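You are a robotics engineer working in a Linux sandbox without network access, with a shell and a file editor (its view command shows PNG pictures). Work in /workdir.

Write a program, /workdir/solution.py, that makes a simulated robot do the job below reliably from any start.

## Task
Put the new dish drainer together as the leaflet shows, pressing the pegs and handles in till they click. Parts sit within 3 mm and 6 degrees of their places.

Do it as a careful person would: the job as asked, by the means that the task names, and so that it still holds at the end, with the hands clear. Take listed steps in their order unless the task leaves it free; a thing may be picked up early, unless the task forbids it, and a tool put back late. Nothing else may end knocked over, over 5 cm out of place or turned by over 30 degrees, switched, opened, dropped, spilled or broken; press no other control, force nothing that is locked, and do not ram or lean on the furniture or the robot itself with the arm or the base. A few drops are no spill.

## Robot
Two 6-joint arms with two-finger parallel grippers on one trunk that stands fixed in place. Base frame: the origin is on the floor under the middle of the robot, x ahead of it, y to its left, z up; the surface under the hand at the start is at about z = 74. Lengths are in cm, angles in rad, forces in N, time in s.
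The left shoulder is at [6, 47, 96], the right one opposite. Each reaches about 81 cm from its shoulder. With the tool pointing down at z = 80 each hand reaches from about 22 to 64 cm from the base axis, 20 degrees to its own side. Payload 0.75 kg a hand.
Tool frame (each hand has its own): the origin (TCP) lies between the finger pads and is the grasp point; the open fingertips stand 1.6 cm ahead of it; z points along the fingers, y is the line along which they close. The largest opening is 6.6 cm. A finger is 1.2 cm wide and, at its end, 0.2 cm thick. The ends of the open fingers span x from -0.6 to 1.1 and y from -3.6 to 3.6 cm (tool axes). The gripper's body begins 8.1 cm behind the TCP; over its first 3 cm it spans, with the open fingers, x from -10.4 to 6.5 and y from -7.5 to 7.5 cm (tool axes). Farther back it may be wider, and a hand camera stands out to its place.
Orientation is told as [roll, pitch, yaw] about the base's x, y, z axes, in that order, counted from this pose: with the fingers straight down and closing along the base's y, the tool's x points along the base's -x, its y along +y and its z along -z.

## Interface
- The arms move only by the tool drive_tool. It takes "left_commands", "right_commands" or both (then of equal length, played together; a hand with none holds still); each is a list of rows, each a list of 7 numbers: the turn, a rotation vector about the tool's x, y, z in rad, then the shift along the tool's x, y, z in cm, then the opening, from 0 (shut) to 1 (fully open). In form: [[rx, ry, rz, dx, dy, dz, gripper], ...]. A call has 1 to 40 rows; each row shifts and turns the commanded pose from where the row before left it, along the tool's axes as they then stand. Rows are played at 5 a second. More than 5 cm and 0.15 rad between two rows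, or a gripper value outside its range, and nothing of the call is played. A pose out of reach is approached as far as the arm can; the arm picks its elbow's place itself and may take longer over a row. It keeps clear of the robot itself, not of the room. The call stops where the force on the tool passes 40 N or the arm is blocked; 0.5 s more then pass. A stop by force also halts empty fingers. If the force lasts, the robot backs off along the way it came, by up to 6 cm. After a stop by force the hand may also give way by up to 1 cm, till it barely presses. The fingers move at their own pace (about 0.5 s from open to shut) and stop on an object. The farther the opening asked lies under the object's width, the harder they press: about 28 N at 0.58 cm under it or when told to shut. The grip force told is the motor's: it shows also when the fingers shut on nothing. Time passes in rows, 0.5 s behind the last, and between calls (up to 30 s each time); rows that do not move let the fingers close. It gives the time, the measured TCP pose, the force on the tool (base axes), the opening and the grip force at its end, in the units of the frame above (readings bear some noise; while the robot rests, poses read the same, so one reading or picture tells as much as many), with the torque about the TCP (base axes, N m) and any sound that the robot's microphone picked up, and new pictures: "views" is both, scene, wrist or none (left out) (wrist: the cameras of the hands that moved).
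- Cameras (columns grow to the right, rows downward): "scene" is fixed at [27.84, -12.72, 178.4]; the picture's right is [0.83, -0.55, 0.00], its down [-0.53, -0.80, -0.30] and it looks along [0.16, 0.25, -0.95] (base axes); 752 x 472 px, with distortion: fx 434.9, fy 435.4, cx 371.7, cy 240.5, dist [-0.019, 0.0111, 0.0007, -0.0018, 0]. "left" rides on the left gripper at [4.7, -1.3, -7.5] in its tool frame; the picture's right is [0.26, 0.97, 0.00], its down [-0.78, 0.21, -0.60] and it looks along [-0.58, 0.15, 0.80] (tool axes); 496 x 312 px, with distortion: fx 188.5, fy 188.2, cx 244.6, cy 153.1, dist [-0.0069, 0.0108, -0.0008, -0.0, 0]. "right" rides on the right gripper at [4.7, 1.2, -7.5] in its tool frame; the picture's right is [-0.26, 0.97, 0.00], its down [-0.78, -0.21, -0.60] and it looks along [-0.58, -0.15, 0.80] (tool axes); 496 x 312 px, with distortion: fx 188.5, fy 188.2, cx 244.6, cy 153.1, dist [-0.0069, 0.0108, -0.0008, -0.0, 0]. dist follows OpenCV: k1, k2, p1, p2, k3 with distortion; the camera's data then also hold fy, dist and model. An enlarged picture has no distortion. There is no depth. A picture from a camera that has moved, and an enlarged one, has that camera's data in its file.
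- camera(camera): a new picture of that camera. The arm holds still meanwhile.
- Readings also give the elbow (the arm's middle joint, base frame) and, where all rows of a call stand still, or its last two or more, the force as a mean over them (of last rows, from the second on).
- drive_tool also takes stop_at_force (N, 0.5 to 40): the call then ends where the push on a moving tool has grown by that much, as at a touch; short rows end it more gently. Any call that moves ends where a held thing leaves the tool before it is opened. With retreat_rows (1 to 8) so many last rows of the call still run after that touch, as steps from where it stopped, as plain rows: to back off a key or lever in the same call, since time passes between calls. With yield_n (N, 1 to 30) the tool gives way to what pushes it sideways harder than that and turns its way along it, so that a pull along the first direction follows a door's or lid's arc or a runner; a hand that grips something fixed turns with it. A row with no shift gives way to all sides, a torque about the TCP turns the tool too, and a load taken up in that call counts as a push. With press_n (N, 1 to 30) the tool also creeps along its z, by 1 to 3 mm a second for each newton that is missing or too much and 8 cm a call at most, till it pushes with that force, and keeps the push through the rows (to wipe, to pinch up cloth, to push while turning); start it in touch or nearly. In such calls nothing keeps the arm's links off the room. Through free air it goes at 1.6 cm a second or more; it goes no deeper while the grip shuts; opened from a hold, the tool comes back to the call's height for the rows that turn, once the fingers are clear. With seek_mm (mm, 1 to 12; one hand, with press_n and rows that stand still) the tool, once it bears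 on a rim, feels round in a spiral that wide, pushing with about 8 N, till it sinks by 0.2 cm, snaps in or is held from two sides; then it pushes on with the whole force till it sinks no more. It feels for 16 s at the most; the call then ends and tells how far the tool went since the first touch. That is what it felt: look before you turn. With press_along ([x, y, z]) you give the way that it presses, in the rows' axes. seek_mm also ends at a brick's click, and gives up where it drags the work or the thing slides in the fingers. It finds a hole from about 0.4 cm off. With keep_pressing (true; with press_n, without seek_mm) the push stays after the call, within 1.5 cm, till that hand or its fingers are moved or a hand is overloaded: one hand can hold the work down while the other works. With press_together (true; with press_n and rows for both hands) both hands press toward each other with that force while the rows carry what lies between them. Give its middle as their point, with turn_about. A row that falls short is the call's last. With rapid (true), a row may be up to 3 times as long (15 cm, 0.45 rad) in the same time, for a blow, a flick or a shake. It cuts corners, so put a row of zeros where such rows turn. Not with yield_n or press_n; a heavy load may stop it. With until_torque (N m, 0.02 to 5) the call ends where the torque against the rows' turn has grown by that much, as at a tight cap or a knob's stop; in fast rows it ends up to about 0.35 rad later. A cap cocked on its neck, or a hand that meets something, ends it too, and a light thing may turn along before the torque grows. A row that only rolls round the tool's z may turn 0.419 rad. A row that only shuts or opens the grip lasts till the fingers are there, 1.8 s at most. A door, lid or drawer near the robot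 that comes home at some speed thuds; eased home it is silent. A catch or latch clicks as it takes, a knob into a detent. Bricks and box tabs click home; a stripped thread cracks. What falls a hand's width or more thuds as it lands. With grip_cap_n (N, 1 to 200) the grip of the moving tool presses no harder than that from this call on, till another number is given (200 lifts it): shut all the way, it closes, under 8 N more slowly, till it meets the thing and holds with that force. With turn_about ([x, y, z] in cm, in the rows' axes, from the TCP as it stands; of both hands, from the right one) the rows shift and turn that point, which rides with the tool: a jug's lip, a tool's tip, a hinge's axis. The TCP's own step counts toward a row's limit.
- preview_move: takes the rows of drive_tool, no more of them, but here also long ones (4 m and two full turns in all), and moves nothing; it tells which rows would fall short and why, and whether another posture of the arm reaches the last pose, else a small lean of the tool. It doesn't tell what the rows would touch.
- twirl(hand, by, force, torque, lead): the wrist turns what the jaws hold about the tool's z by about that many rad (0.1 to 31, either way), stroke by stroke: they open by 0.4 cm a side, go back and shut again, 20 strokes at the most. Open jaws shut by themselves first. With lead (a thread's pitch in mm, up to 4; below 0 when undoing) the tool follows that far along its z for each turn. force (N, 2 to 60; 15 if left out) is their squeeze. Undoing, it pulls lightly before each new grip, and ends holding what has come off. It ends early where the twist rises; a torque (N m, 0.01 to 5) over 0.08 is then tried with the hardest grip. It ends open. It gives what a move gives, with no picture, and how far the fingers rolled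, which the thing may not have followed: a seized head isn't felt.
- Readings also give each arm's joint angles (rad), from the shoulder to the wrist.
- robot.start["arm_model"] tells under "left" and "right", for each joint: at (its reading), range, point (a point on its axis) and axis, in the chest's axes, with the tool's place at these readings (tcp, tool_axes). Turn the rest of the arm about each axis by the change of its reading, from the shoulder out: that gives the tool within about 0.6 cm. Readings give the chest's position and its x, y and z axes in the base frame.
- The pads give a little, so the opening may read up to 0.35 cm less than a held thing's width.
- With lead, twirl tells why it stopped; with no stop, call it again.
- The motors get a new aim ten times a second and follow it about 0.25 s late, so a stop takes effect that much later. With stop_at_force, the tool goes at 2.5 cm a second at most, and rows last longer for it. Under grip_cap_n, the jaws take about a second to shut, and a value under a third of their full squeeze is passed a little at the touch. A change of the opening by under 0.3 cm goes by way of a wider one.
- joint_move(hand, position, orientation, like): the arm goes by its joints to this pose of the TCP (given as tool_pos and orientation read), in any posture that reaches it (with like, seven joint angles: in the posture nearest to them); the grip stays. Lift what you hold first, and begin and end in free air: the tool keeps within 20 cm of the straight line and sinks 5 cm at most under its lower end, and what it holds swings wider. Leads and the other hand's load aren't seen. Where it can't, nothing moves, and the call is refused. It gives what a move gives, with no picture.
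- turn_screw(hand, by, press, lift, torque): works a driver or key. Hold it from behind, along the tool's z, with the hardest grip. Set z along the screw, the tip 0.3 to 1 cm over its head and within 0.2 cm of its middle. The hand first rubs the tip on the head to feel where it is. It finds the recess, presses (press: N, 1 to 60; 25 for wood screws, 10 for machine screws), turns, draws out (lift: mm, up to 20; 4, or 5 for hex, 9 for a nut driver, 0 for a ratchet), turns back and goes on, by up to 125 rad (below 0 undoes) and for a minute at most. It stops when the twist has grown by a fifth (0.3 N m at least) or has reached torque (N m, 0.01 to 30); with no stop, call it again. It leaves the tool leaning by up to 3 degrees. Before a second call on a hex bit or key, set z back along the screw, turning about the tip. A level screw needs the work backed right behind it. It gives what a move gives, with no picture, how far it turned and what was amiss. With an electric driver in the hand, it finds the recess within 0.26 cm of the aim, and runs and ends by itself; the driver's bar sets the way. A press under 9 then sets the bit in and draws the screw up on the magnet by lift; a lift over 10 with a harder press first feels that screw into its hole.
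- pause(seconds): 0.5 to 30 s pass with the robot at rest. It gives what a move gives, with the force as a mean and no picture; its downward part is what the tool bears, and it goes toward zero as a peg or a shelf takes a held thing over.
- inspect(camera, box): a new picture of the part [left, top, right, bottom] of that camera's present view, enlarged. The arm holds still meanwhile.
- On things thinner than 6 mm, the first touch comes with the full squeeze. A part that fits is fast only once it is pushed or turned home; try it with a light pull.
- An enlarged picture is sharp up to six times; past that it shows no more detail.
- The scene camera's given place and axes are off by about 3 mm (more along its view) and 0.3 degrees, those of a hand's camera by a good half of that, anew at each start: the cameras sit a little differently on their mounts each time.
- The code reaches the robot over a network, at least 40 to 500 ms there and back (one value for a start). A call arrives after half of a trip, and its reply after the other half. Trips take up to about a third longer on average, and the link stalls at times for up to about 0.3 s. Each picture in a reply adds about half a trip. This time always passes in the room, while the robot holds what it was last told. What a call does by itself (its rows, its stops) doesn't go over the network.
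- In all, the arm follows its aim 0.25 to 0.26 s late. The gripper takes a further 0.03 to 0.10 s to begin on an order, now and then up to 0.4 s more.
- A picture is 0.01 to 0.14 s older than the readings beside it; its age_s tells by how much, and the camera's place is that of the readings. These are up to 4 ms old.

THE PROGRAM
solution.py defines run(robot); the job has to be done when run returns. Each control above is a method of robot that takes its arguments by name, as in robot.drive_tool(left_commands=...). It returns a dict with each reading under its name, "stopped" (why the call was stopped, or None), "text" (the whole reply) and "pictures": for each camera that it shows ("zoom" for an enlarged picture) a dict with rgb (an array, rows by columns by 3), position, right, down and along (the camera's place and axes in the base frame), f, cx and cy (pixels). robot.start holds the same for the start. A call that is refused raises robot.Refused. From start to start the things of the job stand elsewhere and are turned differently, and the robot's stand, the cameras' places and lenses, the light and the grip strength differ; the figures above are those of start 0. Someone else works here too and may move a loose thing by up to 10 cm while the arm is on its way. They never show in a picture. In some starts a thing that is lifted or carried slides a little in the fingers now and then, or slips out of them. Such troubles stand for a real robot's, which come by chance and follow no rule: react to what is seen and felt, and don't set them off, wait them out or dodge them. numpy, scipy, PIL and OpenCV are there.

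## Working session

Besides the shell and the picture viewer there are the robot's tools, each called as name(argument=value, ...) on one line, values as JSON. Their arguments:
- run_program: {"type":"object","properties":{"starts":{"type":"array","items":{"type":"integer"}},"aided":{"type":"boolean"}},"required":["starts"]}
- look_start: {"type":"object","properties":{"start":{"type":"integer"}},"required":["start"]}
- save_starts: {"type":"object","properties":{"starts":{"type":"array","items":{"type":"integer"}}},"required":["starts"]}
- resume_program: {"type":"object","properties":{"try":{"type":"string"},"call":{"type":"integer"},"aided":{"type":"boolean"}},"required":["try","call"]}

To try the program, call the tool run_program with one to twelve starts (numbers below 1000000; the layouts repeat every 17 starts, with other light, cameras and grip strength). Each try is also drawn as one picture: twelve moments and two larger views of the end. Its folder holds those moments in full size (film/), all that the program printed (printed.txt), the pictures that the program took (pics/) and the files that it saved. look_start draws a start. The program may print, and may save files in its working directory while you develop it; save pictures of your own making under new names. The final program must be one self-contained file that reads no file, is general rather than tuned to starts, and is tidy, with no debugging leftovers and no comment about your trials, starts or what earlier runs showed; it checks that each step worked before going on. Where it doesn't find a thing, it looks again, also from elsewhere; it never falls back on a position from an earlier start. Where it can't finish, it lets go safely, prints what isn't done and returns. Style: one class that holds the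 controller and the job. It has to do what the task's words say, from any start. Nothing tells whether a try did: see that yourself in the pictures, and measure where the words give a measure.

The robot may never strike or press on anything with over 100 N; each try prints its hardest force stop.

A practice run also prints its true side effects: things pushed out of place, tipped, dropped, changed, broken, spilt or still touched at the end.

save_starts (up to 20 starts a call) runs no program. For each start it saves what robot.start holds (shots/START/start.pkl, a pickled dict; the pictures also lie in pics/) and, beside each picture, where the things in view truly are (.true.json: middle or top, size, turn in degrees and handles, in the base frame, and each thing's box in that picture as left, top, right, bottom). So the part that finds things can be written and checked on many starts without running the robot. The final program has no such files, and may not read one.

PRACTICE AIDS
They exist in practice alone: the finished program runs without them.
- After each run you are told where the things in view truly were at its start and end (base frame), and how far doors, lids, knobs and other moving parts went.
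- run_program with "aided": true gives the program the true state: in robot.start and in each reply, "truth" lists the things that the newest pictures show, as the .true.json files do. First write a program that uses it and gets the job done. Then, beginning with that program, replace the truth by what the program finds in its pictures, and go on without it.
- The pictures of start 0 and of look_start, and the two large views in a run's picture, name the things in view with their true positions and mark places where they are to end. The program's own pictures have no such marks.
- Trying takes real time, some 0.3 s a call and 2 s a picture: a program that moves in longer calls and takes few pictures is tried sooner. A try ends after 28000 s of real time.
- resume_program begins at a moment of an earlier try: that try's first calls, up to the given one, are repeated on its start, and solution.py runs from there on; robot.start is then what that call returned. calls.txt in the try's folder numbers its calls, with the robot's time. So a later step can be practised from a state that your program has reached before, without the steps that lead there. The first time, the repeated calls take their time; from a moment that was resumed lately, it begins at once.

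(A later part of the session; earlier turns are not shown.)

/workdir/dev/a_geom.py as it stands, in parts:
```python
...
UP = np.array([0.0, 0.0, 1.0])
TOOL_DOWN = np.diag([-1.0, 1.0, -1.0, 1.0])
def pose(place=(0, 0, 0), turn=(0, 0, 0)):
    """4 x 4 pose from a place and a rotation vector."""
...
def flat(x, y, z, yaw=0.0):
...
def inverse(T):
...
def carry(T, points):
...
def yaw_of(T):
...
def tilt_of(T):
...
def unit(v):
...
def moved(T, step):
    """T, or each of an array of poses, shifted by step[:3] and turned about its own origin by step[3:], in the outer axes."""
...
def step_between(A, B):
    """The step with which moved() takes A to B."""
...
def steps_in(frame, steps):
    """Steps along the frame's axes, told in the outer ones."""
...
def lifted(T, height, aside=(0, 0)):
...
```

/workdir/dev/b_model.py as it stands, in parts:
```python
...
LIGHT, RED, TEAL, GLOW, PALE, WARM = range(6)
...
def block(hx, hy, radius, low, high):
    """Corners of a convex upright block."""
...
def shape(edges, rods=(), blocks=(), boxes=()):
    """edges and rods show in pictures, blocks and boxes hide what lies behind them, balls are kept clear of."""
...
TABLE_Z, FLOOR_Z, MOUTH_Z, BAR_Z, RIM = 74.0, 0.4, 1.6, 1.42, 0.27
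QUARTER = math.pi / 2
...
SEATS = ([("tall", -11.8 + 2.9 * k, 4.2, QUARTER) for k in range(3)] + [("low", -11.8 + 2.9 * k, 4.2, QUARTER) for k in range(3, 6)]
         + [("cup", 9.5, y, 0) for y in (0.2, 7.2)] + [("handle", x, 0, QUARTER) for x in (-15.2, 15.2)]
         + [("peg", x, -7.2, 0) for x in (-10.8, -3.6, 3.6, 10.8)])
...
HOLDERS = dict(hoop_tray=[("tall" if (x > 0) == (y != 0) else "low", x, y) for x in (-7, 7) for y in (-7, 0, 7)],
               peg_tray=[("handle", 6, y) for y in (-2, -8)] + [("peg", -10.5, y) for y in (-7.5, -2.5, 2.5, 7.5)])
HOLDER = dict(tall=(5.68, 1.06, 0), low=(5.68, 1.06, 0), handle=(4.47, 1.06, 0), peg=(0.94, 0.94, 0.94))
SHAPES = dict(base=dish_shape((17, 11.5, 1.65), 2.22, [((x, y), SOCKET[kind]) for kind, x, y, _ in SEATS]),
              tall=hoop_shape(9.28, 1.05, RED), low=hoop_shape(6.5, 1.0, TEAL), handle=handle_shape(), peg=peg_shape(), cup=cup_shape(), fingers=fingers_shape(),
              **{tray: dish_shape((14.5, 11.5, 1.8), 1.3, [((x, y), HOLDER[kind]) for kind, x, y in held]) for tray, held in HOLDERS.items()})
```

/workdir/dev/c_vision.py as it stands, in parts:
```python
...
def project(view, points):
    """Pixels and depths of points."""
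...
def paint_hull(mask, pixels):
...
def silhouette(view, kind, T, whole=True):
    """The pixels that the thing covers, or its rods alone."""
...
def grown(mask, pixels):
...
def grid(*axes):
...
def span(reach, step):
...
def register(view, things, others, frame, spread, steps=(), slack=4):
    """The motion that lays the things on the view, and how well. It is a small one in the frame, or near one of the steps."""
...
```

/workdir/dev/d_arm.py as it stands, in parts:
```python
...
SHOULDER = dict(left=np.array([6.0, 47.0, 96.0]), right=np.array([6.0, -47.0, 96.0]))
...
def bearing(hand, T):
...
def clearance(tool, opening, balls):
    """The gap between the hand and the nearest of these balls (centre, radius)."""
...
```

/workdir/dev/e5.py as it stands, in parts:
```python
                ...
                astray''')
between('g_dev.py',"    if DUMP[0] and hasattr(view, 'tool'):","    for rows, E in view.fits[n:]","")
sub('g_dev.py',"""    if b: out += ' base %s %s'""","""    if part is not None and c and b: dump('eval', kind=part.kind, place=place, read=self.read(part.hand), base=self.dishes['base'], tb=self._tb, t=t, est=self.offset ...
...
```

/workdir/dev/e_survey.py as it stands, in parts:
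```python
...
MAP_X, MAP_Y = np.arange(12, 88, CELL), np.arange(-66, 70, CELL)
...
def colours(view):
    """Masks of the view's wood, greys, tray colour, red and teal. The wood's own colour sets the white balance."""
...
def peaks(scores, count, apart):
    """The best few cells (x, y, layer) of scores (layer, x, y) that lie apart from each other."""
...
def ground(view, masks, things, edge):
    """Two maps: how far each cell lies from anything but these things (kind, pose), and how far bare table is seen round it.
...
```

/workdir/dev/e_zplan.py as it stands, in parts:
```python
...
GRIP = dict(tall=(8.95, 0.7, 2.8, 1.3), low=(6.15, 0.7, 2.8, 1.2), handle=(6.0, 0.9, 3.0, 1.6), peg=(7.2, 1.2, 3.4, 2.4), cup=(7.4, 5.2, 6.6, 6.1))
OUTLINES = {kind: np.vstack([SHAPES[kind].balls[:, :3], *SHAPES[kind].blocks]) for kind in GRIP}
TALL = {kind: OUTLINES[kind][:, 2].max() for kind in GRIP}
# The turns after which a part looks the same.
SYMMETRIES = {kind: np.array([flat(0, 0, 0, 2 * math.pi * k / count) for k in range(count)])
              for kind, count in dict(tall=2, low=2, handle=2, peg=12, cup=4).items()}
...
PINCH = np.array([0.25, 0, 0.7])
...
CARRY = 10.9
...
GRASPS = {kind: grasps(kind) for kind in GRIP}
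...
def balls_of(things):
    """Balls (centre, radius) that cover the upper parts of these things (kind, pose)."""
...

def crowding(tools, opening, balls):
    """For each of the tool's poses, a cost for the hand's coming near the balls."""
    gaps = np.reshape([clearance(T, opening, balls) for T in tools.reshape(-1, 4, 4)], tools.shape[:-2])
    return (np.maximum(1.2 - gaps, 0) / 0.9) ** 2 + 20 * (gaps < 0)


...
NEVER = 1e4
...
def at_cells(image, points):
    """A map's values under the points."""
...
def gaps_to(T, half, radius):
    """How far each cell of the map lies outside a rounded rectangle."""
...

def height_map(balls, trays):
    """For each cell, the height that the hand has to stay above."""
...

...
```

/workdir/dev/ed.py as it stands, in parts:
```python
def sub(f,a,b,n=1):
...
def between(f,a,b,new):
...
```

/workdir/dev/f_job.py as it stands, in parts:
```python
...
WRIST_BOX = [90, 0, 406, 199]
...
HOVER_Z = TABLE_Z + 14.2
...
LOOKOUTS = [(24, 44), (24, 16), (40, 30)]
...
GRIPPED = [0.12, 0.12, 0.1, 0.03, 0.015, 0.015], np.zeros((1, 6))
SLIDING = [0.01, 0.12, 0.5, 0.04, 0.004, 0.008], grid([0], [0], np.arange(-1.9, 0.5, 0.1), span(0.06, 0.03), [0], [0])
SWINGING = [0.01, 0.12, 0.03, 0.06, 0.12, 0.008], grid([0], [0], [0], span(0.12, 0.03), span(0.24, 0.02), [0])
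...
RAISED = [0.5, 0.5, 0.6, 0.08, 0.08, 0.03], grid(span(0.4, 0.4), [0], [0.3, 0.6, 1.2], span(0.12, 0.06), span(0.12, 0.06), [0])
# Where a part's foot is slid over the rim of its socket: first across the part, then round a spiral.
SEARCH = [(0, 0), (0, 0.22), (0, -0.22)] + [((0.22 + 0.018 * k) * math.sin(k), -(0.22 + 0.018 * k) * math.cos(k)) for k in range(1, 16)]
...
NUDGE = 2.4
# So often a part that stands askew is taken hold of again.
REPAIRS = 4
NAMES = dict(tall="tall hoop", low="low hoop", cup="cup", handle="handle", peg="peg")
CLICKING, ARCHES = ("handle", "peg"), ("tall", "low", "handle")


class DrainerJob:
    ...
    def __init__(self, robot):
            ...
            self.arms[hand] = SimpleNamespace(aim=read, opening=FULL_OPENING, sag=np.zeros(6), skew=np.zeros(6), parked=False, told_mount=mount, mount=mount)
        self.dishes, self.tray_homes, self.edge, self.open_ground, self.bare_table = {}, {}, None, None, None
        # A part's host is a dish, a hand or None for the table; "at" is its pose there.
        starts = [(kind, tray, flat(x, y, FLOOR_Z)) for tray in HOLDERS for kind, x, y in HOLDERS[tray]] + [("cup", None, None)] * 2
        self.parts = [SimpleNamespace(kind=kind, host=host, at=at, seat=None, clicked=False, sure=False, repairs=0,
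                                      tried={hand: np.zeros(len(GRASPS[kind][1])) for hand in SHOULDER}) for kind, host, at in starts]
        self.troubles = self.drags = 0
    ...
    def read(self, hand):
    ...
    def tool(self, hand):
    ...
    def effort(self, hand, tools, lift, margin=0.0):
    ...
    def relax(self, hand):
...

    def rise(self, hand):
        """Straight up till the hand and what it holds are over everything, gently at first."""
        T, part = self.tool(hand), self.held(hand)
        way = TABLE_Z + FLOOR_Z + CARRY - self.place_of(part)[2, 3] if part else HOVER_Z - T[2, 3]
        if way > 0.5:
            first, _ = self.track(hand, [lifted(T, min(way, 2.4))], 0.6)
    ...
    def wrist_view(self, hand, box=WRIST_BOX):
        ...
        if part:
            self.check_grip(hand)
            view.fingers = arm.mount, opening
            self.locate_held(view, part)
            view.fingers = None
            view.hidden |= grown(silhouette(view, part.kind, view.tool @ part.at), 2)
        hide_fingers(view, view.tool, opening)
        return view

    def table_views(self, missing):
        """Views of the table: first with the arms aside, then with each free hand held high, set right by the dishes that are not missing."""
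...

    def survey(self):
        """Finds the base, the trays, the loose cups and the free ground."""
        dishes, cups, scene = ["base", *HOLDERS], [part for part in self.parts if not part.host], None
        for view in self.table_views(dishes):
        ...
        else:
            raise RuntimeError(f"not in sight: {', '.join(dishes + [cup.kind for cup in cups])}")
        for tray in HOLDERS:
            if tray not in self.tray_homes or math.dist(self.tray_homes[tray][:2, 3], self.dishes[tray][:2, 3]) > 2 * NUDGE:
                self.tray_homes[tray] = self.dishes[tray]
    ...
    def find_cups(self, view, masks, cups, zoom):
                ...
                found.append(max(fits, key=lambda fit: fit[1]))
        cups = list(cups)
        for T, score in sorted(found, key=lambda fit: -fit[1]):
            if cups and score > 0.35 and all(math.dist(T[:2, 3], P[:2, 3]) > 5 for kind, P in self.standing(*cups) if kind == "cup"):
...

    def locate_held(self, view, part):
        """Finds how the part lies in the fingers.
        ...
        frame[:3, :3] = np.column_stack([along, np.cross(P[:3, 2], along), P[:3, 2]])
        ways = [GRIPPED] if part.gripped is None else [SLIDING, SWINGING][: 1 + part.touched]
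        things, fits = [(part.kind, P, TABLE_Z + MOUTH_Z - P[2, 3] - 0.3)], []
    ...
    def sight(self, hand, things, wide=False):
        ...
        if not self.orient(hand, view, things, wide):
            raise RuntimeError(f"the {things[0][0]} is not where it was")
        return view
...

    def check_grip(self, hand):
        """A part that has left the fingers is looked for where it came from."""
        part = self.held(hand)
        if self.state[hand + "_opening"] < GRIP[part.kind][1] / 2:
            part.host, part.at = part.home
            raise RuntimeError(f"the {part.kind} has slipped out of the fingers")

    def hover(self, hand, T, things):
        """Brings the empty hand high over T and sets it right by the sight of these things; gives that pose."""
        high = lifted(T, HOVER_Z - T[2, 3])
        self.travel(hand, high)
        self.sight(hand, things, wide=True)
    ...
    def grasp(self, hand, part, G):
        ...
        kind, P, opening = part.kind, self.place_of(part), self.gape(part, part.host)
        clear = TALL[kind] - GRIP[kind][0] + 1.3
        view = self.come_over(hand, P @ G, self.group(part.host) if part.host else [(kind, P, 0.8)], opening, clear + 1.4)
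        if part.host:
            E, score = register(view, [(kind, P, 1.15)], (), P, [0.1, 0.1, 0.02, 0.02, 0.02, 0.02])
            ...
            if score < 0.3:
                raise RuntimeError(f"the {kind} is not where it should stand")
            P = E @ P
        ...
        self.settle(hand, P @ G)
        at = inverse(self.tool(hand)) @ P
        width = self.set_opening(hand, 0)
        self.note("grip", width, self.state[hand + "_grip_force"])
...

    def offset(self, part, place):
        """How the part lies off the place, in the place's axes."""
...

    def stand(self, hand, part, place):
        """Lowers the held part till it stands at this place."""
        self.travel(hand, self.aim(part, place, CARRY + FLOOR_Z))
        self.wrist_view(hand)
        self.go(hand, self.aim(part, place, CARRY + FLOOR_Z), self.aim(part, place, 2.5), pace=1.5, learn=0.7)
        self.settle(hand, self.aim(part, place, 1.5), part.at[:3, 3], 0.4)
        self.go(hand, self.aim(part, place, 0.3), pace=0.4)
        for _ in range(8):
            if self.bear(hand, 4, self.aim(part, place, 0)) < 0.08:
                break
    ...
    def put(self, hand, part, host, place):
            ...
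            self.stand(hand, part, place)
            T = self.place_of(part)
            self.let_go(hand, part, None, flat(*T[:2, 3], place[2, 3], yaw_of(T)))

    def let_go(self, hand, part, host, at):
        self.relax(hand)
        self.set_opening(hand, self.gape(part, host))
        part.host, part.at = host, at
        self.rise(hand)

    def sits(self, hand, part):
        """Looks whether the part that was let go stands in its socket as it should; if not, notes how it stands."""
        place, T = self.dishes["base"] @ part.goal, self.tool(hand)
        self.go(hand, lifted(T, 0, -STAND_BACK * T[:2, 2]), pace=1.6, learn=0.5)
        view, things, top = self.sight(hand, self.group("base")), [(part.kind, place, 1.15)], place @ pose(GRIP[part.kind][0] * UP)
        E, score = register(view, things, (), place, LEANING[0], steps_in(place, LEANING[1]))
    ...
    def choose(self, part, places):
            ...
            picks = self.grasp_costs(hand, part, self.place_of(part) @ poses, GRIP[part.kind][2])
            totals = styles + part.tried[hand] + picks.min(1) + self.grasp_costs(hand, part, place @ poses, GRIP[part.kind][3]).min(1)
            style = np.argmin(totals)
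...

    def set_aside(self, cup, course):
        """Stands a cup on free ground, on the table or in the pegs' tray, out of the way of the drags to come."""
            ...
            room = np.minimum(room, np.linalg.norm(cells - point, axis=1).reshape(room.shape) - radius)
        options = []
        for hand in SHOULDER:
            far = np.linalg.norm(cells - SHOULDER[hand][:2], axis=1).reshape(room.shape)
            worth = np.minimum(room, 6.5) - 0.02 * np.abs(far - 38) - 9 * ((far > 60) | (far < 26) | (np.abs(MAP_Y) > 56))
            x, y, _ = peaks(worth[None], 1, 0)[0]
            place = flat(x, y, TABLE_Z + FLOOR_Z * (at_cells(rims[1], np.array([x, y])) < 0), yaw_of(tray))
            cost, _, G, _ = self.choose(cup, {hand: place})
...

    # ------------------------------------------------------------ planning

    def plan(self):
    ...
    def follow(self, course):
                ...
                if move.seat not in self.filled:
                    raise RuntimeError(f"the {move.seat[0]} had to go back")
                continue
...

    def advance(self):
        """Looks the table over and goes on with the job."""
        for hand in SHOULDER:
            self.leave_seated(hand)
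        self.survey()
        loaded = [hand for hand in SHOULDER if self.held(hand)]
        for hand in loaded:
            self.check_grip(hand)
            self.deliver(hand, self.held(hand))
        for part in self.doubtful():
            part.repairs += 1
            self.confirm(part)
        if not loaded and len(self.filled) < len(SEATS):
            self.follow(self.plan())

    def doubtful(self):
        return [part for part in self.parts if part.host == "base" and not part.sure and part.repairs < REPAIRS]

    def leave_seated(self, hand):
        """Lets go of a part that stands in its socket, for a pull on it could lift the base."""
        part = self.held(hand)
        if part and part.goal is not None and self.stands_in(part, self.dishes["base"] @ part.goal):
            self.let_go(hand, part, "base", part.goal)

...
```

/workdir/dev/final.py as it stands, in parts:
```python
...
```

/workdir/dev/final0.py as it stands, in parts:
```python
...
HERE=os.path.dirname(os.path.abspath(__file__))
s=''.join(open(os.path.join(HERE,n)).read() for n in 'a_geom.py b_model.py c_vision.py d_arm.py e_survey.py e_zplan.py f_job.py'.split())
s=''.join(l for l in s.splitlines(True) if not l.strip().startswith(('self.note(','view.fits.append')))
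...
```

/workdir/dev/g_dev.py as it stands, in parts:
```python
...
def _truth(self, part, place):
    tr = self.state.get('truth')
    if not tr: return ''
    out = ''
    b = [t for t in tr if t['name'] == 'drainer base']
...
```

View /workdir/a.png

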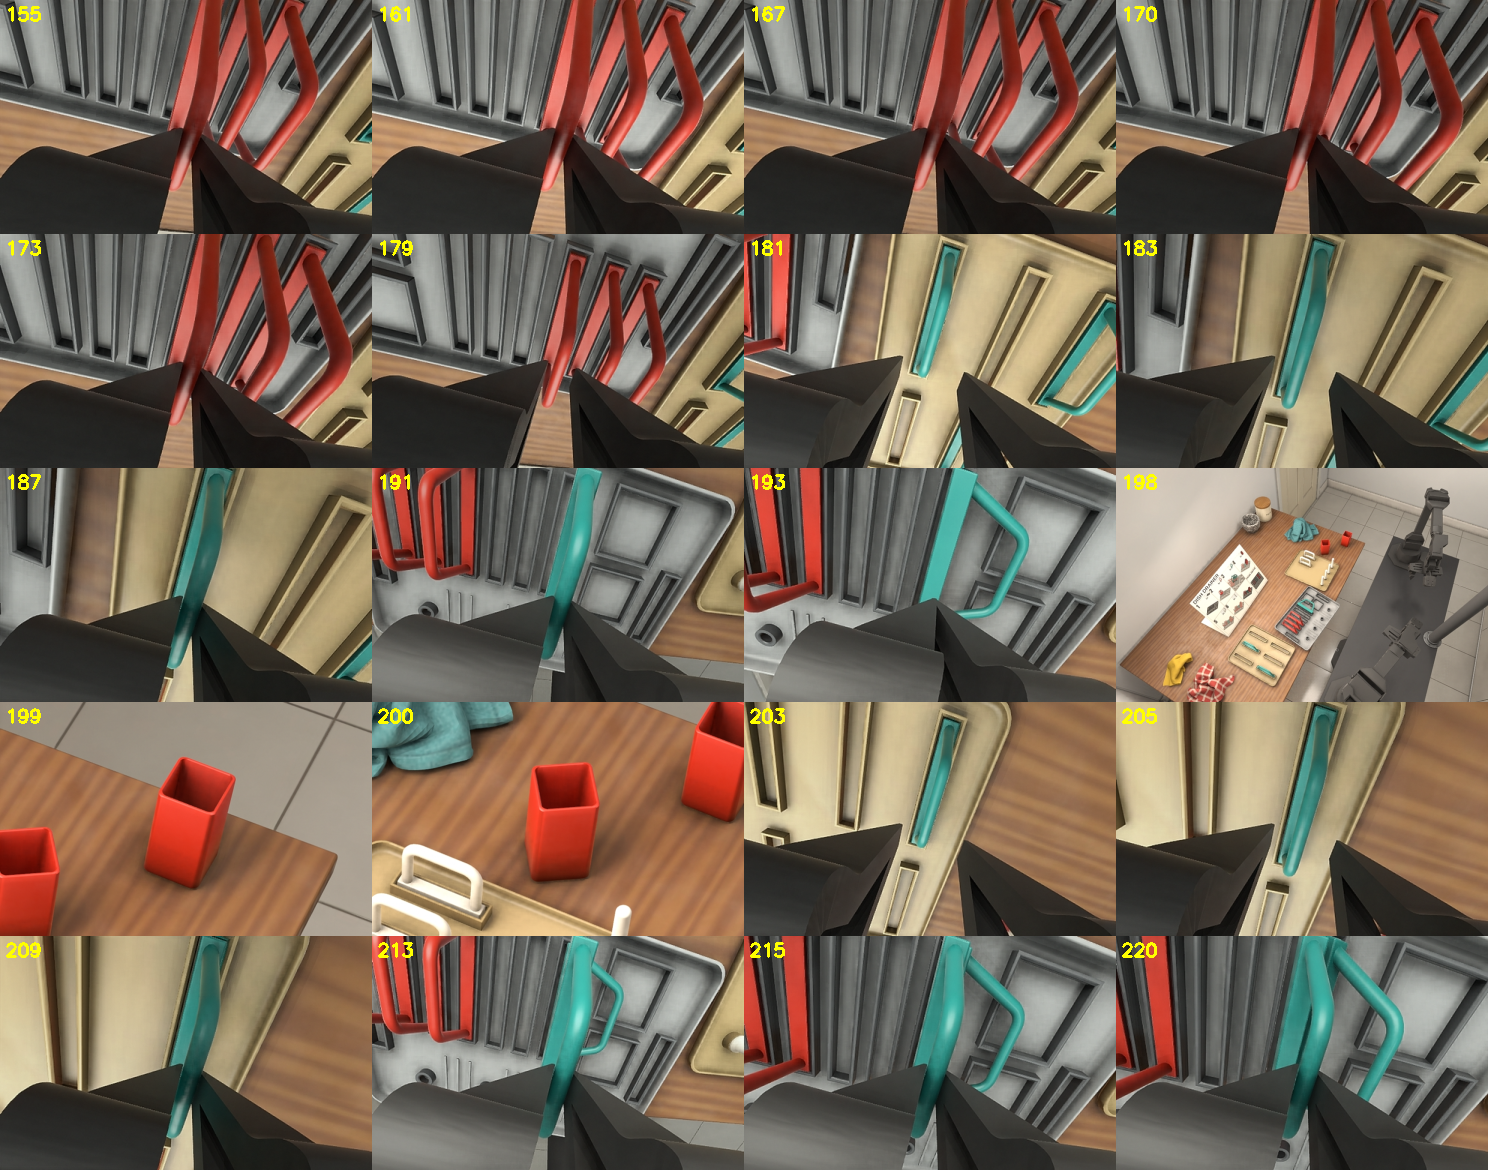

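```bash
cd /workdir/dev; cat ed.py; cat > e_zz_stray.py <<'E'


# ---------------------------------------------------------------- parts that have fallen

# The channel in which each kind stands out from what it may lie on, and by how much at least.
STANDS_OUT = dict(tall=(RED, 0.2), cup=(RED, 0.2), low=(TEAL, 0.12), handle=(LIGHT, 0.12), peg=(LIGHT, 0.12))
# The corners of the fingers' roots, of the camera and of the gripper's body, in the tool's axes.
CORNERS = np.vstack([grid([-2.5, 3], [-6, 6], [-4.1]), grid([6.7], [-3.4, 3.4], [-6.4]), grid([-10.4, 6.5], span(7.5, 3.75), [-8.1, -12])])


def resting(kind, tilt):
    """The pose in which a part, tipped by so much, rests on a level frame with its middle over the origin."""
    T = pose(turn=(tilt, 0, 0))
    return lifted(T, -lowest(kind, T), -T[:2, 2] * TALL[kind] / 2)


def middle_of(kind, T):
    return carry(T, TALL[kind] / 2 * UP)


def table_to_pixels(view):
    """The homography from x and y on the table to the view."""
    return np.array([[view.f, 0, view.centre[0]], [0, view.f, view.centre[1]], [0, 0, 1]]) @ (inverse(view.T) @ pose(TABLE_Z * UP))[:3, [0, 1, 3]]


def under(view, pixel, z):
    """The point at this height that the view shows at this pixel."""
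    ray = view.T[:3, :3] @ np.r_[(pixel - view.centre) / view.f, 1]
    return view.T[:3, 3] + ray * (z - view.T[2, 3]) / ray[2]


def covered(view, things, margin):
    return np.any([np.zeros_like(view.hidden)] + [grown(silhouette(view, kind, T), margin) for kind, T in things], axis=0)


def backdrop(view, parts, base, earlier, edge):
    """The scene without these parts (kind, pose): the base as this view shows it, all else as the earlier backdrop has it."""
    channels, table, fresh = np.array(view.channels), np.zeros_like(view.hidden), np.zeros_like(view.hidden)
    channels[:, covered(view, parts, 2)] = np.median(channels, axis=(1, 2))[:, None]
    paint_hull(table, project(view, grid([edge - 5, edge + 50], [-62, 62], [TABLE_Z]))[0])
    paint_hull(fresh, project(view, carry(base, block(18, 12.5, 1.65, 0, 2.2)))[0])
    return SimpleNamespace(channels=np.where(fresh, channels, earlier.channels) if earlier else channels, table=table, warp=table_to_pixels(view))


def newcomers(view, back, kind, known):
    """The few largest patches that have this kind's colour, unlike the backdrop, and belong to none of the known things (kind, pose)."""
    (channel, least), masks = STANDS_OUT[kind], colours(view)
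    earlier, table = (cv2.warpPerspective(image, table_to_pixels(view) @ np.linalg.inv(back.warp), view.hidden.shape[::-1])
                      for image in (back.channels[channel], back.table))
    rise = cv2.GaussianBlur(view.channels[channel] - earlier, (0, 0), 0.7)
    new = table & (1 - view.hidden) & (rise - np.median(rise[table > 0]) > least) & ~(masks.wood | masks.tray | covered(view, known, 1))
    count, labels = cv2.connectedComponents(grown(new, 2))
    sizes = np.bincount(labels[new > 0], minlength=count)
    return [new & (labels == k) for k in np.argsort(-sizes)[:3] if sizes[k] > 25]


def unlike(kind, poses, count):
    """The first few of a part's poses that do not look nearly the same."""
    kept = []
    for T in poses:
        steps = [step_between(T, other @ turn) for other in kept for turn in SYMMETRIES[kind]]
        if len(kept) < count and all(np.linalg.norm(step * [0.1, 0.1, 0.05, 1, 1, 1]) > 0.33 for step in steps):
            kept.append(T)
    return kept


def stray_guesses(view, patch, kind):
    """Poses in which a part would cover this patch of pixels, the likeliest first."""
    centre, found = np.argwhere(patch).mean(0)[::-1], []
    scale = view.f / np.linalg.norm(under(view, centre, TABLE_Z) - view.T[:3, 3])
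    size, play = round(14 * scale), round(2.5 * scale)
    seen = cv2.getRectSubPix(patch, (size + 2 * play,) * 2, tuple(centre))
    for tilt, yaw in grid(np.arange(0, 1.9, 0.26), np.arange(0, 2 * math.pi, 0.2)):
        T = flat(0, 0, TABLE_Z + FLOOR_Z, yaw) @ resting(kind, tilt)
        z = middle_of(kind, T)[2]
        cover = cv2.getRectSubPix(silhouette(view, kind, lifted(T, 0, under(view, centre, z)[:2])), (size, size), tuple(centre))
        _, common, _, at = cv2.minMaxLoc(cv2.matchTemplate(seen, cover, cv2.TM_CCORR))
        found.append((common / (cover.sum() + patch.sum() - common), lifted(T, 0, under(view, centre + at - play, z)[:2])))
    return unlike(kind, [T for share, T in sorted(found, key=lambda guess: -guess[0]) if share > 0.25], 10)


def fit_stray(view, kind, T, known, eye, spread, steps=()):
    """Lays a part on a view. spread and steps tell how it may be off, in axes whose z points from the part to the eye."""
    frame = pose(middle_of(kind, T))
    frame[:3, :3] = Rotation.align_vectors([eye - frame[:3, 3]], [UP])[0].as_matrix()
    E, score = register(view, [(kind, T, -1)], [(*thing, -1) for thing in known], frame, spread, steps_in(frame, np.array(steps)), 3)
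    return E @ T, score


def sightings(view, back, kind, known):
    """The poses in which the view may show a part of this kind beside the known things, the likeliest first."""
    found = []
    for patch in newcomers(view, back, kind, known):
        for guess in stray_guesses(view, patch, kind):
            T, score = fit_stray(view, kind, guess, known, view.T[:3, 3], [0.4, 0.4, 0.5, 0.15, 0.15, 0.15])
            cover = silhouette(view, kind, T)
            found.append((score * (cover & patch).sum() / (cover | patch).sum(), T))
    return unlike(kind, [T for worth, T in sorted(found, key=lambda fit: -fit[0]) if worth > 0.1], 6)


def pinches(kind):
    """The usual grasps, followed by styles for a part that lies or leans: across a leg, the top or the shaft, from its side."""
    rods, (poses, styles), leans = SHAPES[kind].rods, GRASPS[kind], [0, 0.3, 0.48, 0.64]
    if kind in ARCHES:
        ways = [(rods[np.argmax(rods[:, 2] > TALL[kind] - 2.7)], np.add.outer([0, math.pi], span(0.35, 0.35)).ravel(), leans),
                (rods[len(rods) // 2], [0, 0.4, 0.8, 1.2], [0])]
    else:
        ways = [(np.r_[height * UP, UP], [0], leans + [0.8]) for height in (GRIP[kind][0], 5.5)]
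    for rod_sample, rolls, tilts in ways:
        frame = pose(rod_sample[:3])
        frame[:3, :3] = np.column_stack([rod_sample[3:6], np.cross((0, 1, 0), rod_sample[3:6]), (0, 1, 0)])
        for roll, lean, flip in grid(rolls, tilts, [0, math.pi]):
            G = frame @ pose(turn=(roll, 0, 0)) @ pose(turn=(0, -lean, 0)) @ flat(0, 0, 0, flip) @ pose(-PINCH)
            poses, styles = np.vstack([poses, [SYMMETRIES[kind] @ G]]), np.r_[styles, 0.5 + 0.5 * abs(math.sin(roll))]
    return poses, styles


PINCHES = {kind: pinches(kind) for kind in GRIP}


def grounding(tools, opening, heights):
    """For each of the tool's poses, a cost for the hand's coming near these heights. Its fingertips may feel the table."""
    tips = grid([-0.35, 0.85], [-opening / 2, opening / 2], [1.6])
    corners = np.swapaxes(tools[..., :3, :3] @ CORNERS.T + tools[..., :3, 3:], -1, -2)
    sunk = TABLE_Z - (tools[..., 2, :3] @ tips.T + tools[..., 2, 3:]).min(-1)
    return squeeze((corners[..., 2] - at_cells(heights, corners)).min(-1)) + (sunk.clip(0) / 0.75) ** 4
E
python - <<'E'
from ed import *
f='e_zplan.py'
sub(f,'''def crowding(tools, opening, balls):
    """For each of the tool's poses, a cost for the hand's coming near the balls."""
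    gaps = np.reshape([clearance(T, opening, balls) for T in tools.reshape(-1, 4, 4)], tools.shape[:-2])
    return (np.maximum(1.2 - gaps, 0) / 0.9) ** 2 + 20 * (gaps < 0)
''','''def lowest(kind, T):
    return carry(T, OUTLINES[kind])[:, 2].min()


def squeeze(gaps):
    return (np.maximum(1.2 - gaps, 0) / 0.9) ** 2 + 20 * (gaps < 0)


def crowding(tools, opening, balls):
    """For each of the tool's poses, a cost for the hand's coming near the balls."""
    return squeeze(np.reshape([clearance(T, opening, balls) for T in tools.reshape(-1, 4, 4)], tools.shape[:-2]))
''')
sub(f,'''# The turns after which''','''CLICKING, ARCHES = ("handle", "peg"), ("tall", "low", "handle")
# The turns after which''')
sub('f_job.py','''CLICKING, ARCHES = ("handle", "peg"), ("tall", "low", "handle")
''','')
E
```

```text
def sub(f,a,b,n=1):
    s=open(f).read(); assert s.count(a)>=1,(f,a); assert n!=1 or s.count(a)==1,(f,a,s.count(a)); open(f,'w').write(s.replace(a,b))
def between(f,a,b,new):
    s=open(f).read(); i=s.index(a); j=s.index(b,i) if b else len(s); open(f,'w').write(s[:i]+new+s[j:])
```

```bash
cd /workdir/dev; python - <<'E'
from ed import *
f='f_job.py'
sub(f,'''SLIDING = [''','''CAUGHT = [0.2, 0.2, 0.2, 0.06, 0.06, 0.06], np.zeros((1, 6))
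SLIDING = [''')
sub(f,'''# Where a part's foot is slid''','''# The same for a fallen part (across the line of sight, along it): as the scene camera has placed it, and as a hand's camera has.
GLIMPSED = [0.3, 0.3, 1.5, 0.3, 0.3, 0.06], grid(span(0.4, 0.4), span(0.4, 0.4), np.arange(-1.5, 3, 0.3), span(0.3, 0.15), span(0.3, 0.15), [0])
SIGHTED = [0.5, 0.5, 0.5, 0.08, 0.08, 0.08], grid(span(1.5, 0.15), span(1.5, 0.15), span(1, 0.5), [0], [0], span(0.1, 0.05))
# Where a part's foot is slid''')
sub(f,'''# So often a part that stands askew is taken hold of again.
REPAIRS = 4
''','''# So often a part that stands askew is taken hold of again, and one that has fallen is picked up.
REPAIRS, RESCUES = 4, 10
''')
sub(f,'''        self.dishes, self.tray_homes, self.edge, self.open_ground, self.bare_table = {}, {}, None, None, None
        # A part's host is a dish, a hand or None for the table; "at" is its pose there.
''','''        self.dishes, self.tray_homes = {}, {}
        self.edge = self.open_ground = self.bare_table = self.backdrop = None
        # A part's host is a dish, a hand or None for the table; "at" is its pose there. It is astray from a fall till it stands in a proper place again.
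''')
sub(f,'''SimpleNamespace(kind=kind, host=host, at=at, seat=None, clicked=False, sure=False, repairs=0,
                                      tried={hand: np.zeros(len(GRASPS[kind][1])) for hand in SHOULDER}) for kind, host, at in starts]''',
'''SimpleNamespace(kind=kind, host=host, at=at, home=(host, at), seat=None, clicked=False, sure=False, astray=False, misses=0, repairs=0, rescues=0,
                                      tried={hand: np.zeros(len(PINCHES[kind][1])) for hand in SHOULDER}) for kind, host, at in starts]''')
sub(f,'''    def rise(self, hand):
        """Straight up till the hand and what it holds are over everything, gently at first."""
        T, part = self.tool(hand), self.held(hand)
        way = TABLE_Z + FLOOR_Z + CARRY - self.place_of(part)[2, 3] if part else HOVER_Z - T[2, 3]
''','''    def aloft(self, hand, T):
        """The pose over T in which the hand and what it holds are over everything."""
        part = self.held(hand)
        return lifted(T, max(HOVER_Z - T[2, 3], TABLE_Z + FLOOR_Z + CARRY - lowest(part.kind, T @ part.at) if part else -99))

    def rise(self, hand):
        """Straight up, gently at first."""
        T = self.tool(hand)
        way = self.aloft(hand, T)[2, 3] - T[2, 3]
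''')
between(f,'''    def table_views(self, missing):''','''    def survey(self):''','''    def look_round(self, hand, missing=()):
        """The whole view of the hand's camera, set right by such dishes as it shows."""
        view = self.wrist_view(hand, None)
        things = [thing for name in self.dishes if name not in missing for thing in self.group(name)]
        if things:
            self.orient(hand, view, things, True)
        return view

    def table_views(self, missing=()):
        """Views of the table: first with the arms aside, then with each free hand held high."""
        for hand in SHOULDER:
            self.park(hand)
        yield self.scene_view()
        for hand, (x, y) in [(hand, spot) for spot in LOOKOUTS for hand in ("right", "left") if not self.held(hand)]:
            self.travel(hand, flat(x, math.copysign(y, SHOULDER[hand][1]), 101) @ TOOL_DOWN)
            yield self.scene_view()
            yield self.look_round(hand, missing)

''')
sub(f,'''        """Finds the base, the trays, the loose cups and the free ground."""
        dishes, cups, scene = ["base", *HOLDERS], [part for part in self.parts if not part.host], None''',
'''        """Finds the base, the trays, the loose parts and the free ground."""
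        dishes, cups, scene = ["base", *HOLDERS], [part for part in self.parts if not (part.host or part.astray)], None''')
sub(f,'''        else:
            raise RuntimeError(f"not in sight: {', '.join(dishes + [cup.kind for cup in cups])}")
''','''        if dishes or (cups and not self.backdrop):
            raise RuntimeError(f"not in sight: {', '.join(dishes + [cup.kind for cup in cups])}")
        for cup in cups:
            self.lose(cup)
        for part in self.strays():
            self.find_stray(part)
        if not any(part.astray for part in self.parts):
            self.backdrop = backdrop(scene[0], self.standing(), self.dishes["base"], self.backdrop, self.edge)
''')
sub(f,'''        cups = list(cups)
        for T, score in sorted(found, key=lambda fit: -fit[1]):''','''        cups, last = list(cups), [cup.at[:2, 3] for cup in cups if cup.at is not None]
        for T, score in sorted(found, key=lambda fit: -fit[1] - 0.3 * any(math.dist(fit[0][:2, 3], point) < 2 for point in last)):''')
sub(f,'''    def locate_held(self, view, part):''','''    def strays(self):
        return [part for part in self.parts if part.astray and not part.host]

    def find_stray(self, part):
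        """Finds how a fallen part lies. What one view suggests is checked enlarged, and from the side by a hand's camera."""
        kind, known, eye = part.kind, self.standing(part), np.array(self.robot.start["pictures"]["scene"]["position"])
        for view in self.table_views():
            guesses = sightings(view, self.backdrop, kind, known) + [part.at] * (part.at is not None)
            self.note("sightings", kind, *[(middle_of(kind, T), tilt_of(T)) for T in guesses], self.truth(None, kind), view=view)
            part.at = None
            while guesses:
                middle = middle_of(kind, guesses[0])
                here, guesses = ([T for T in guesses if (math.dist(middle_of(kind, T), middle) < 6) == near] for near in (True, False))
                zoom, side, fits = self.scene_zoom(middle, 11), self.side_view(middle), []
                for T in here:
                    T, _ = fit_stray(zoom, kind, T, known, eye, [0.4, 0.4, 0.7, 0.2, 0.2, 0.2])
                    T, score = fit_stray(side, kind, T, known, eye, *GLIMPSED)
                    fits.append((score, fit_stray(zoom, kind, T, known, eye, [0.4, 0.4, 0.05, 0.02, 0.02, 0.02])[1], T))
                *scores, T = max(fits, key=lambda fit: fit[0] + fit[1])
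                self.note("FOUND", kind, *[(a, b, middle_of(kind, T), math.degrees(tilt_of(T))) for a, b, T in fits], view=side)
                if sum(scores) > 0.9 and scores[0] > 0.35:
                    part.at = T
                    return
        raise RuntimeError(f"the fallen {NAMES[kind]} is not in sight")

    def side_view(self, point):
        """A view of this point, aslant from above, by the nearest free hand."""
        hand = min(SHOULDER, key=lambda hand: math.dist(point, SHOULDER[hand]) + 99 * bool(self.held(hand)))
        far = np.clip(math.dist(point[:2], SHOULDER[hand][:2]) - 12, 22, 50)
        self.travel(hand, flat(*SHOULDER[hand], bearing(hand, pose(point))) @ pose((far, 0, 0)) @ TOOL_DOWN)
        return self.look_round(hand)

    def locate_held(self, view, part):''')
sub(f,'''ways = [GRIPPED] if part.gripped is None''','''ways = [CAUGHT if part.astray else GRIPPED] if part.gripped is None''')
between(f,'''    def check_grip(self, hand):''','''    def hover(self''','''    def lose(self, part):
        """Notes that a part is no longer where it was. On its way it may have struck those that sit in the base."""
        part.at = None if part.host in SHOULDER else self.place_of(part)
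        part.host, part.astray, part.clicked, part.misses, part.repairs = None, True, False, 0, 0
        for other in self.parts:
            other.sure &= other.clicked

    def check_grip(self, hand):
        part = self.held(hand)
        if part and self.state[hand + "_opening"] < GRIP[part.kind][1] / 2:
            self.lose(part)
            raise RuntimeError(f"the {NAMES[part.kind]} has slipped out of the fingers")

''')
sub(f,'''        high = lifted(T, HOVER_Z - T[2, 3])
''','''        high = self.aloft(hand, T)
''')
sub(f,'''        clear = TALL[kind] - GRIP[kind][0] + 1.3
''','''        clear = TALL[kind] - GRIP[kind][0] + 1.3
        part.misses += 1
''')
between(f,'''        at = inverse(self.tool(hand)) @ P
        width = self.set_opening''','''    def offset(self''','''        self.shut_on(hand, part, P, G)

    def shut_on(self, hand, part, P, G):
        """Shuts the fingers on the part that lies at P, and looks how they hold it."""
        at, opening = inverse(self.tool(hand)) @ P, self.arms[hand].opening
        width = self.set_opening(hand, 0)
        self.note("grip", width, self.state[hand + "_grip_force"])
        if abs(width - GRIP[part.kind][1]) > 0.4:
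            self.set_opening(hand, opening)
            raise RuntimeError(f"the fingers missed the {NAMES[part.kind]}")
        at[1, 3] -= carry(at @ G, PINCH)[1]
        if part.host != "base":
            part.home, part.hand, part.goal, part.rounds = part.home if part.astray else (part.host, part.at), hand, None, 0
        part.host, part.at, part.grasp, part.gripped, part.touched, part.misses = hand, at, G, None, False, 0
        self.wrist_view(hand, None if part.astray else WRIST_BOX)

    def aim(self, part, place, height, aside=(0, 0)):
        """The tool's pose that holds the part so high over the place, and so far aside in the place's axes."""
        return lifted(place @ pose((*aside, 0)), height) @ inverse(part.at)

''')
between(f,'''    def stand(self, hand, part, place):''','''        self.settle(hand, self.aim(part, place, 1.5)''','''    def stand(self, hand, part, place):
        """Lowers the held part till it rests at this place."""
        self.travel(hand, lifted(self.aloft(hand, self.aim(part, place, 0)), 0.8))
        if part.astray:
            self.look_round(hand)
        else:
            self.wrist_view(hand)
        self.go(hand, self.aloft(hand, self.aim(part, place, 0)), self.aim(part, place, 2.5), pace=1.5, learn=0.7)
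''')
between(f,'''            T = self.place_of(part)
            self.let_go(hand, part, None, flat(''','''    def sits(self''','''            T = self.place_of(part)
            self.let_go(hand, part, None, moved(place, step_between(place, T) * [1, 1, 0, 0, 0, 1]))

    def let_go(self, hand, part, host, at):
        """Opens the hand and takes it clear. Fingers that have come from the side go back the same way."""
        self.relax(hand)
        aslant = part.astray and not host
        self.set_opening(hand, GRIP[part.kind][1] + 1.2 if aslant else self.gape(part, host))
        part.host, part.at = host, at
        if aslant:
            self.go(hand, self.tool(hand) @ pose((0, 0, -2.5 - GRIP[part.kind][1] / 2)), pace=0.4)
        self.rise(hand)

''')
sub(f,'''styles + part.tried[hand] + picks''','''styles + part.tried[hand][:len(styles)] + picks''')
between(f,'''    def set_aside(self, cup, course):''','''        options = []
        for hand in SHOULDER:
            far = ''','''    def room(self, part, bases):
        """Two maps: how much level ground there is for the part round each cell, with the base at all these poses, and that ground's height."""
        rims = np.min([gaps_to(self.dishes[tray], (14.5, 11.5), 1.8) for tray in HOLDERS], axis=0)
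        gaps = [np.abs(rims) - 0.3 * (rims < 0)] + [gaps - 1.5 * (rims > 0) for gaps in [self.bare_table] + [gaps_to(T, (17, 11.5), 1.65) for T in bases]]
        gaps += [gaps_to(self.dishes[tray] @ flat(x, y, 0), HOLDER[kind][:2], 0) for tray in HOLDERS for kind, x, y in HOLDERS[tray]]
        gaps += [far_from(middle_of(kind, T)) - (2 if kind != "cup" and tilt_of(T) < 0.2 else 5) for kind, T in self.standing(part)]
        return np.min(gaps, axis=0), TABLE_Z + FLOOR_Z * (rims < 0)

    def set_aside(self, cup, course):
        """Stands a cup on free ground, on the table or in a tray, out of the way of the drags to come."""
        drags = [(T, move.hold[0]) for move in course for T in move.path]
        room, floor = self.room(cup, [self.dishes["base"]] + [T for T, _ in drags])
        room = np.min([room] + [far_from((T @ G)[:3, 3]) - 9 for T, G in drags], axis=0)
''')
sub(f,'''            far = np.linalg.norm(cells - SHOULDER[hand][:2], axis=1).reshape(room.shape)
''','''            far = far_from(SHOULDER[hand])
''')
sub(f,'''flat(x, y, TABLE_Z + FLOOR_Z * (at_cells(rims[1], np.array([x, y])) < 0), yaw_of(tray))''','''flat(x, y, at_cells(floor, np.array([x, y])), yaw_of(self.dishes["peg_tray"]))''')
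sub('e_zplan.py','''def height_map(''','''def far_from(point):
    return np.hypot(MAP_X[:, None] - point[0], MAP_Y - point[1])


def height_map(''')
sub(f,'''    # ------------------------------------------------------------ planning
''','''    # ------------------------------------------------------------ fallen parts

    def handling(self, hand, part, tools):
        """What it costs the hand to take up or to put down a fallen part in each of these poses."""
        heights = np.max([(2 - 2 * self.open_ground) * (self.open_ground < 0)]
                         + [2.0 * (gaps_to(T, SHAPES[name].edges[:, :2].max(0), 1.6) < 0.5) for name, T in self.dishes.items()], axis=0)
        costs = 0.5 * (1 - tools[..., 2, 2].clip(None, 0) ** 2) + NEVER * (tools[..., 2, 2] > -0.38)
        for cost_of in (lambda T: grounding(T, GRIP[part.kind][2], TABLE_Z + heights),
                        lambda T: np.maximum(self.effort(hand, T, 0), self.effort(hand, T, CARRY + 2)),
                        lambda T: crowding(T, GRIP[part.kind][2], balls_of(self.standing(part)))):
            able = costs < 5
            if able.any():
                costs[able] += cost_of(tools[able])
        return np.where(costs < 5, costs, NEVER)

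    def ways_back(self, part):
        """Where a fallen part can be put, standing or lying, and what is left to do from there; and the same for each hand and style once it is held.

        A cup is done when it stands. Any other part is done in its holder, where only the usual grasps put it; that place comes last.
        """
        kind, (poses, styles), (room, floor) = part.kind, PINCHES[part.kind], self.room(part, [self.dishes["base"]])
        worths = [np.minimum(room, 6) - 0.08 * np.abs(far_from(SHOULDER[hand]) - 48) - 9 * (np.abs(MAP_Y) > 56) for hand in SHOULDER]
        places = np.array([flat(x, y, at_cells(floor, np.array([x, y])), yaw) @ resting(kind, tilt) for worth in worths
                           for x, y, _ in peaks(worth[None], 12, 6) for yaw in np.arange(16) * math.pi / 8 for tilt in (0, QUARTER)])
        gaps = np.array([at_cells(room, carry(T, OUTLINES[kind])).min() for T in places])
        places, risks = places[gaps > 0.7], 0.4 * np.maximum(2.5 - gaps[gaps > 0.7], 0)
        left = np.where((places[:, 2, 2] > 0.9) & (kind == "cup"), 0, NEVER)
        if kind != "cup":
            places, risks, left = np.vstack([places, [self.dishes[part.home[0]] @ part.home[1]]]), np.r_[risks, 0], np.r_[left, 0]
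        costs = np.stack([self.handling(hand, part, places[:, None, None] @ poses).min(2) for hand in SHOULDER], axis=1)
        if kind != "cup":
            costs[-1, :, len(GRASPS[kind][1]):] = NEVER
        for _ in range(4):
            onward = (costs + (left + risks)[:, None, None]).min(0) + styles + 1
            left = np.minimum(left, (costs + onward).min((1, 2)))
        return places, left + risks, dict(zip(SHOULDER, onward))

    def rescue(self, part):
        """Picks a fallen part up and puts it down a step nearer to standing in a proper place."""
        kind, poses, options = part.kind, PINCHES[part.kind][0], []
        if kind == "peg":
            part.at = part.at @ flat(0, 0, 0, math.atan2(part.at[2, 1], part.at[2, 0]))
        rims = np.vstack([carry(lifted(T, -0.7), SHAPES[name].edges[:, :3]) for name, T in self.dishes.items()])
        rims = np.column_stack([rims, np.zeros(len(rims))])
        for hand, onward in self.ways_back(part)[2].items():
            tools = part.at @ poses
            picks = self.handling(hand, part, tools) + 0.5 * sum(crowding(tools, opening, rims) for opening in GRIP[kind][1:3])
            totals = picks.min(1) + onward + part.tried[hand]
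            style = np.argmin(totals)
            options.append((totals[style], hand, poses[style, np.argmin(picks[style])], style))
        cost, hand, G, style = min(options, key=lambda option: option[0])
        self.note("RESCUE", kind, hand, cost, int(style), math.degrees(tilt_of(part.at @ G @ TOOL_DOWN)))
        part.rescues += 1
        if cost > 30 or part.rescues > RESCUES:
            raise RuntimeError(f"the fallen {NAMES[kind]} cannot be picked up")
        part.tried[hand][style] += 0.7
        part.usual = style < len(GRASPS[kind][1])
        self.pick_up(hand, part, G)
        self.set_down(hand, part)
        self.troubles = 0

    def pick_up(self, hand, part, G):
        """Shuts the hand on a part that lies anyhow, with the tool at G in the part's frame."""
        def above(height):
            T = part.at @ G
            way = height * unit(UP - T[2, 1] * T[:3, 1])
            return lifted(T, way[2], way[:2])

        clear = 2.2 + carry(part.at, OUTLINES[part.kind])[:, 2].max() - (part.at @ G)[2, 3]
        self.arms[hand].opening = GRIP[part.kind][2]
        self.travel(hand, self.aloft(hand, above(clear + 2)))
        for height in (clear + 2, clear):
            view = self.look_round(hand)
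            T, score = fit_stray(view, part.kind, part.at, self.standing(part), view.T[:3, 3], *SIGHTED)
            self.note("stray", score, step_between(part.at, T), view=view)
            if score < 0.3:
                raise RuntimeError(f"the fallen {NAMES[part.kind]} is not where it was seen")
            part.at = T
            self.go(hand, above(height), pace=1.6, learn=0.5)
        self.settle(hand, above(1.2), within=0.15)
        self.go(hand, part.at @ G, pace=0.3)
        self.shut_on(hand, part, part.at, G)

    def set_down(self, hand, part):
        """Puts the fallen part that the hand holds in the place from which least is left to do."""
        self.rise(hand)
        self.wrist_view(hand, None)
        places, left, _ = self.ways_back(part)
        places = places[:, None] @ SYMMETRIES[part.kind]
        costs = self.handling(hand, part, places @ inverse(part.at)) + left[:, None]
        costs[-1] += NEVER * (part.kind != "cup" and not part.usual)
        k, turn = np.unravel_index(np.argmin(costs), costs.shape)
        self.note("SET", part.kind, costs.min(), left[k], places[k, turn][:3, 3], math.degrees(tilt_of(places[k, turn])), math.degrees(tilt_of(places[k, turn] @ inverse(part.at) @ TOOL_DOWN)))
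        if costs.min() >= NEVER:
            self.put(hand, part, None, part.fell)
        elif part.kind != "cup" and k == len(places) - 1:
            self.put(hand, part, part.home[0], places[k, turn])
            part.astray = False
        else:
            self.put(hand, part, None, places[k, turn])
            part.astray = part.kind != "cup" or tilt_of(part.at) > 0.5

    # ------------------------------------------------------------ planning
''')
sub(f,'''        self.shut_on(hand, part, part.at, G)
''','''        part.fell = part.at
        self.shut_on(hand, part, part.at, G)
''')
between(f,'''    def advance(self):''','''    def doubtful(self):''','''    def advance(self):
        """Looks the table over and goes on with the job."""
        for hand in SHOULDER:
            self.leave_seated(hand)
            self.park(hand)
            self.check_grip(hand)
        for part in self.parts:
            if part.misses > 1:
                self.lose(part)
        self.survey()
        loaded = [(hand, self.held(hand)) for hand in SHOULDER if self.held(hand)]
        if loaded:
            (self.set_down if loaded[0][1].astray else self.deliver)(*loaded[0])
        elif self.strays():
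            self.rescue(min(self.strays(), key=lambda part: part.rescues))
        else:
            for part in self.doubtful():
                part.repairs += 1
                self.confirm(part)
            if len(self.filled) < len(SEATS):
                self.follow(self.plan())

''')
sub(f,'''        part = self.held(hand)
        if part:
            if tilt_of(part.at @ part.grasp) > 0.3:''','''        self.check_grip(hand)
        part = self.held(hand)
        if part and part.astray:
            self.set_down(hand, part)
        elif part:
            if tilt_of(part.at @ part.grasp) > 0.3:''')
import re
s=open(f).read()
s=s.replace('f"the {kind} ','f"the {NAMES[kind]} ').replace('f"the {part.kind} ','f"the {NAMES[part.kind]} ').replace('f"the {move.seat[0]} ','f"the {NAMES[move.seat[0]]} ').replace('f"the {things[0][0]} ','f"the {NAMES[things[0][0]]} ')
s=s.replace('''handle="handle", peg="peg")''','''handle="handle", peg="peg", base="base", hoop_tray="hoops' tray", peg_tray="pegs' tray")''')
s=s.replace('''{', '.join(dishes + [cup.kind for cup in cups])}''','''{', '.join([NAMES[name] for name in dishes] + [cup.kind for cup in cups])}''')
open(f,'w').write(s)
sub('g_dev.py','''    tr = self.state.get('truth')
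    if not tr: return \'\'
    out = \'\'''','''    tr = self.state.get('truth')
    if isinstance(place, str):
        tr = self.robot.camera(camera='scene').get('truth') or []
        return 'TRUE ' + ' '.join('%s t%.0f' % (t['centre'], t['tilt']) for t in tr if KIND.get(t['name']) == place)
    if not tr: return \'\'
    out = \'\'''')
E
cd /workdir; python dev/final.py; python dev/lint.py
```

```text
2043 lines
unused globals {'_'}
unused methods {'__init__'}
unread attrs set()
unknown attrs set()
```

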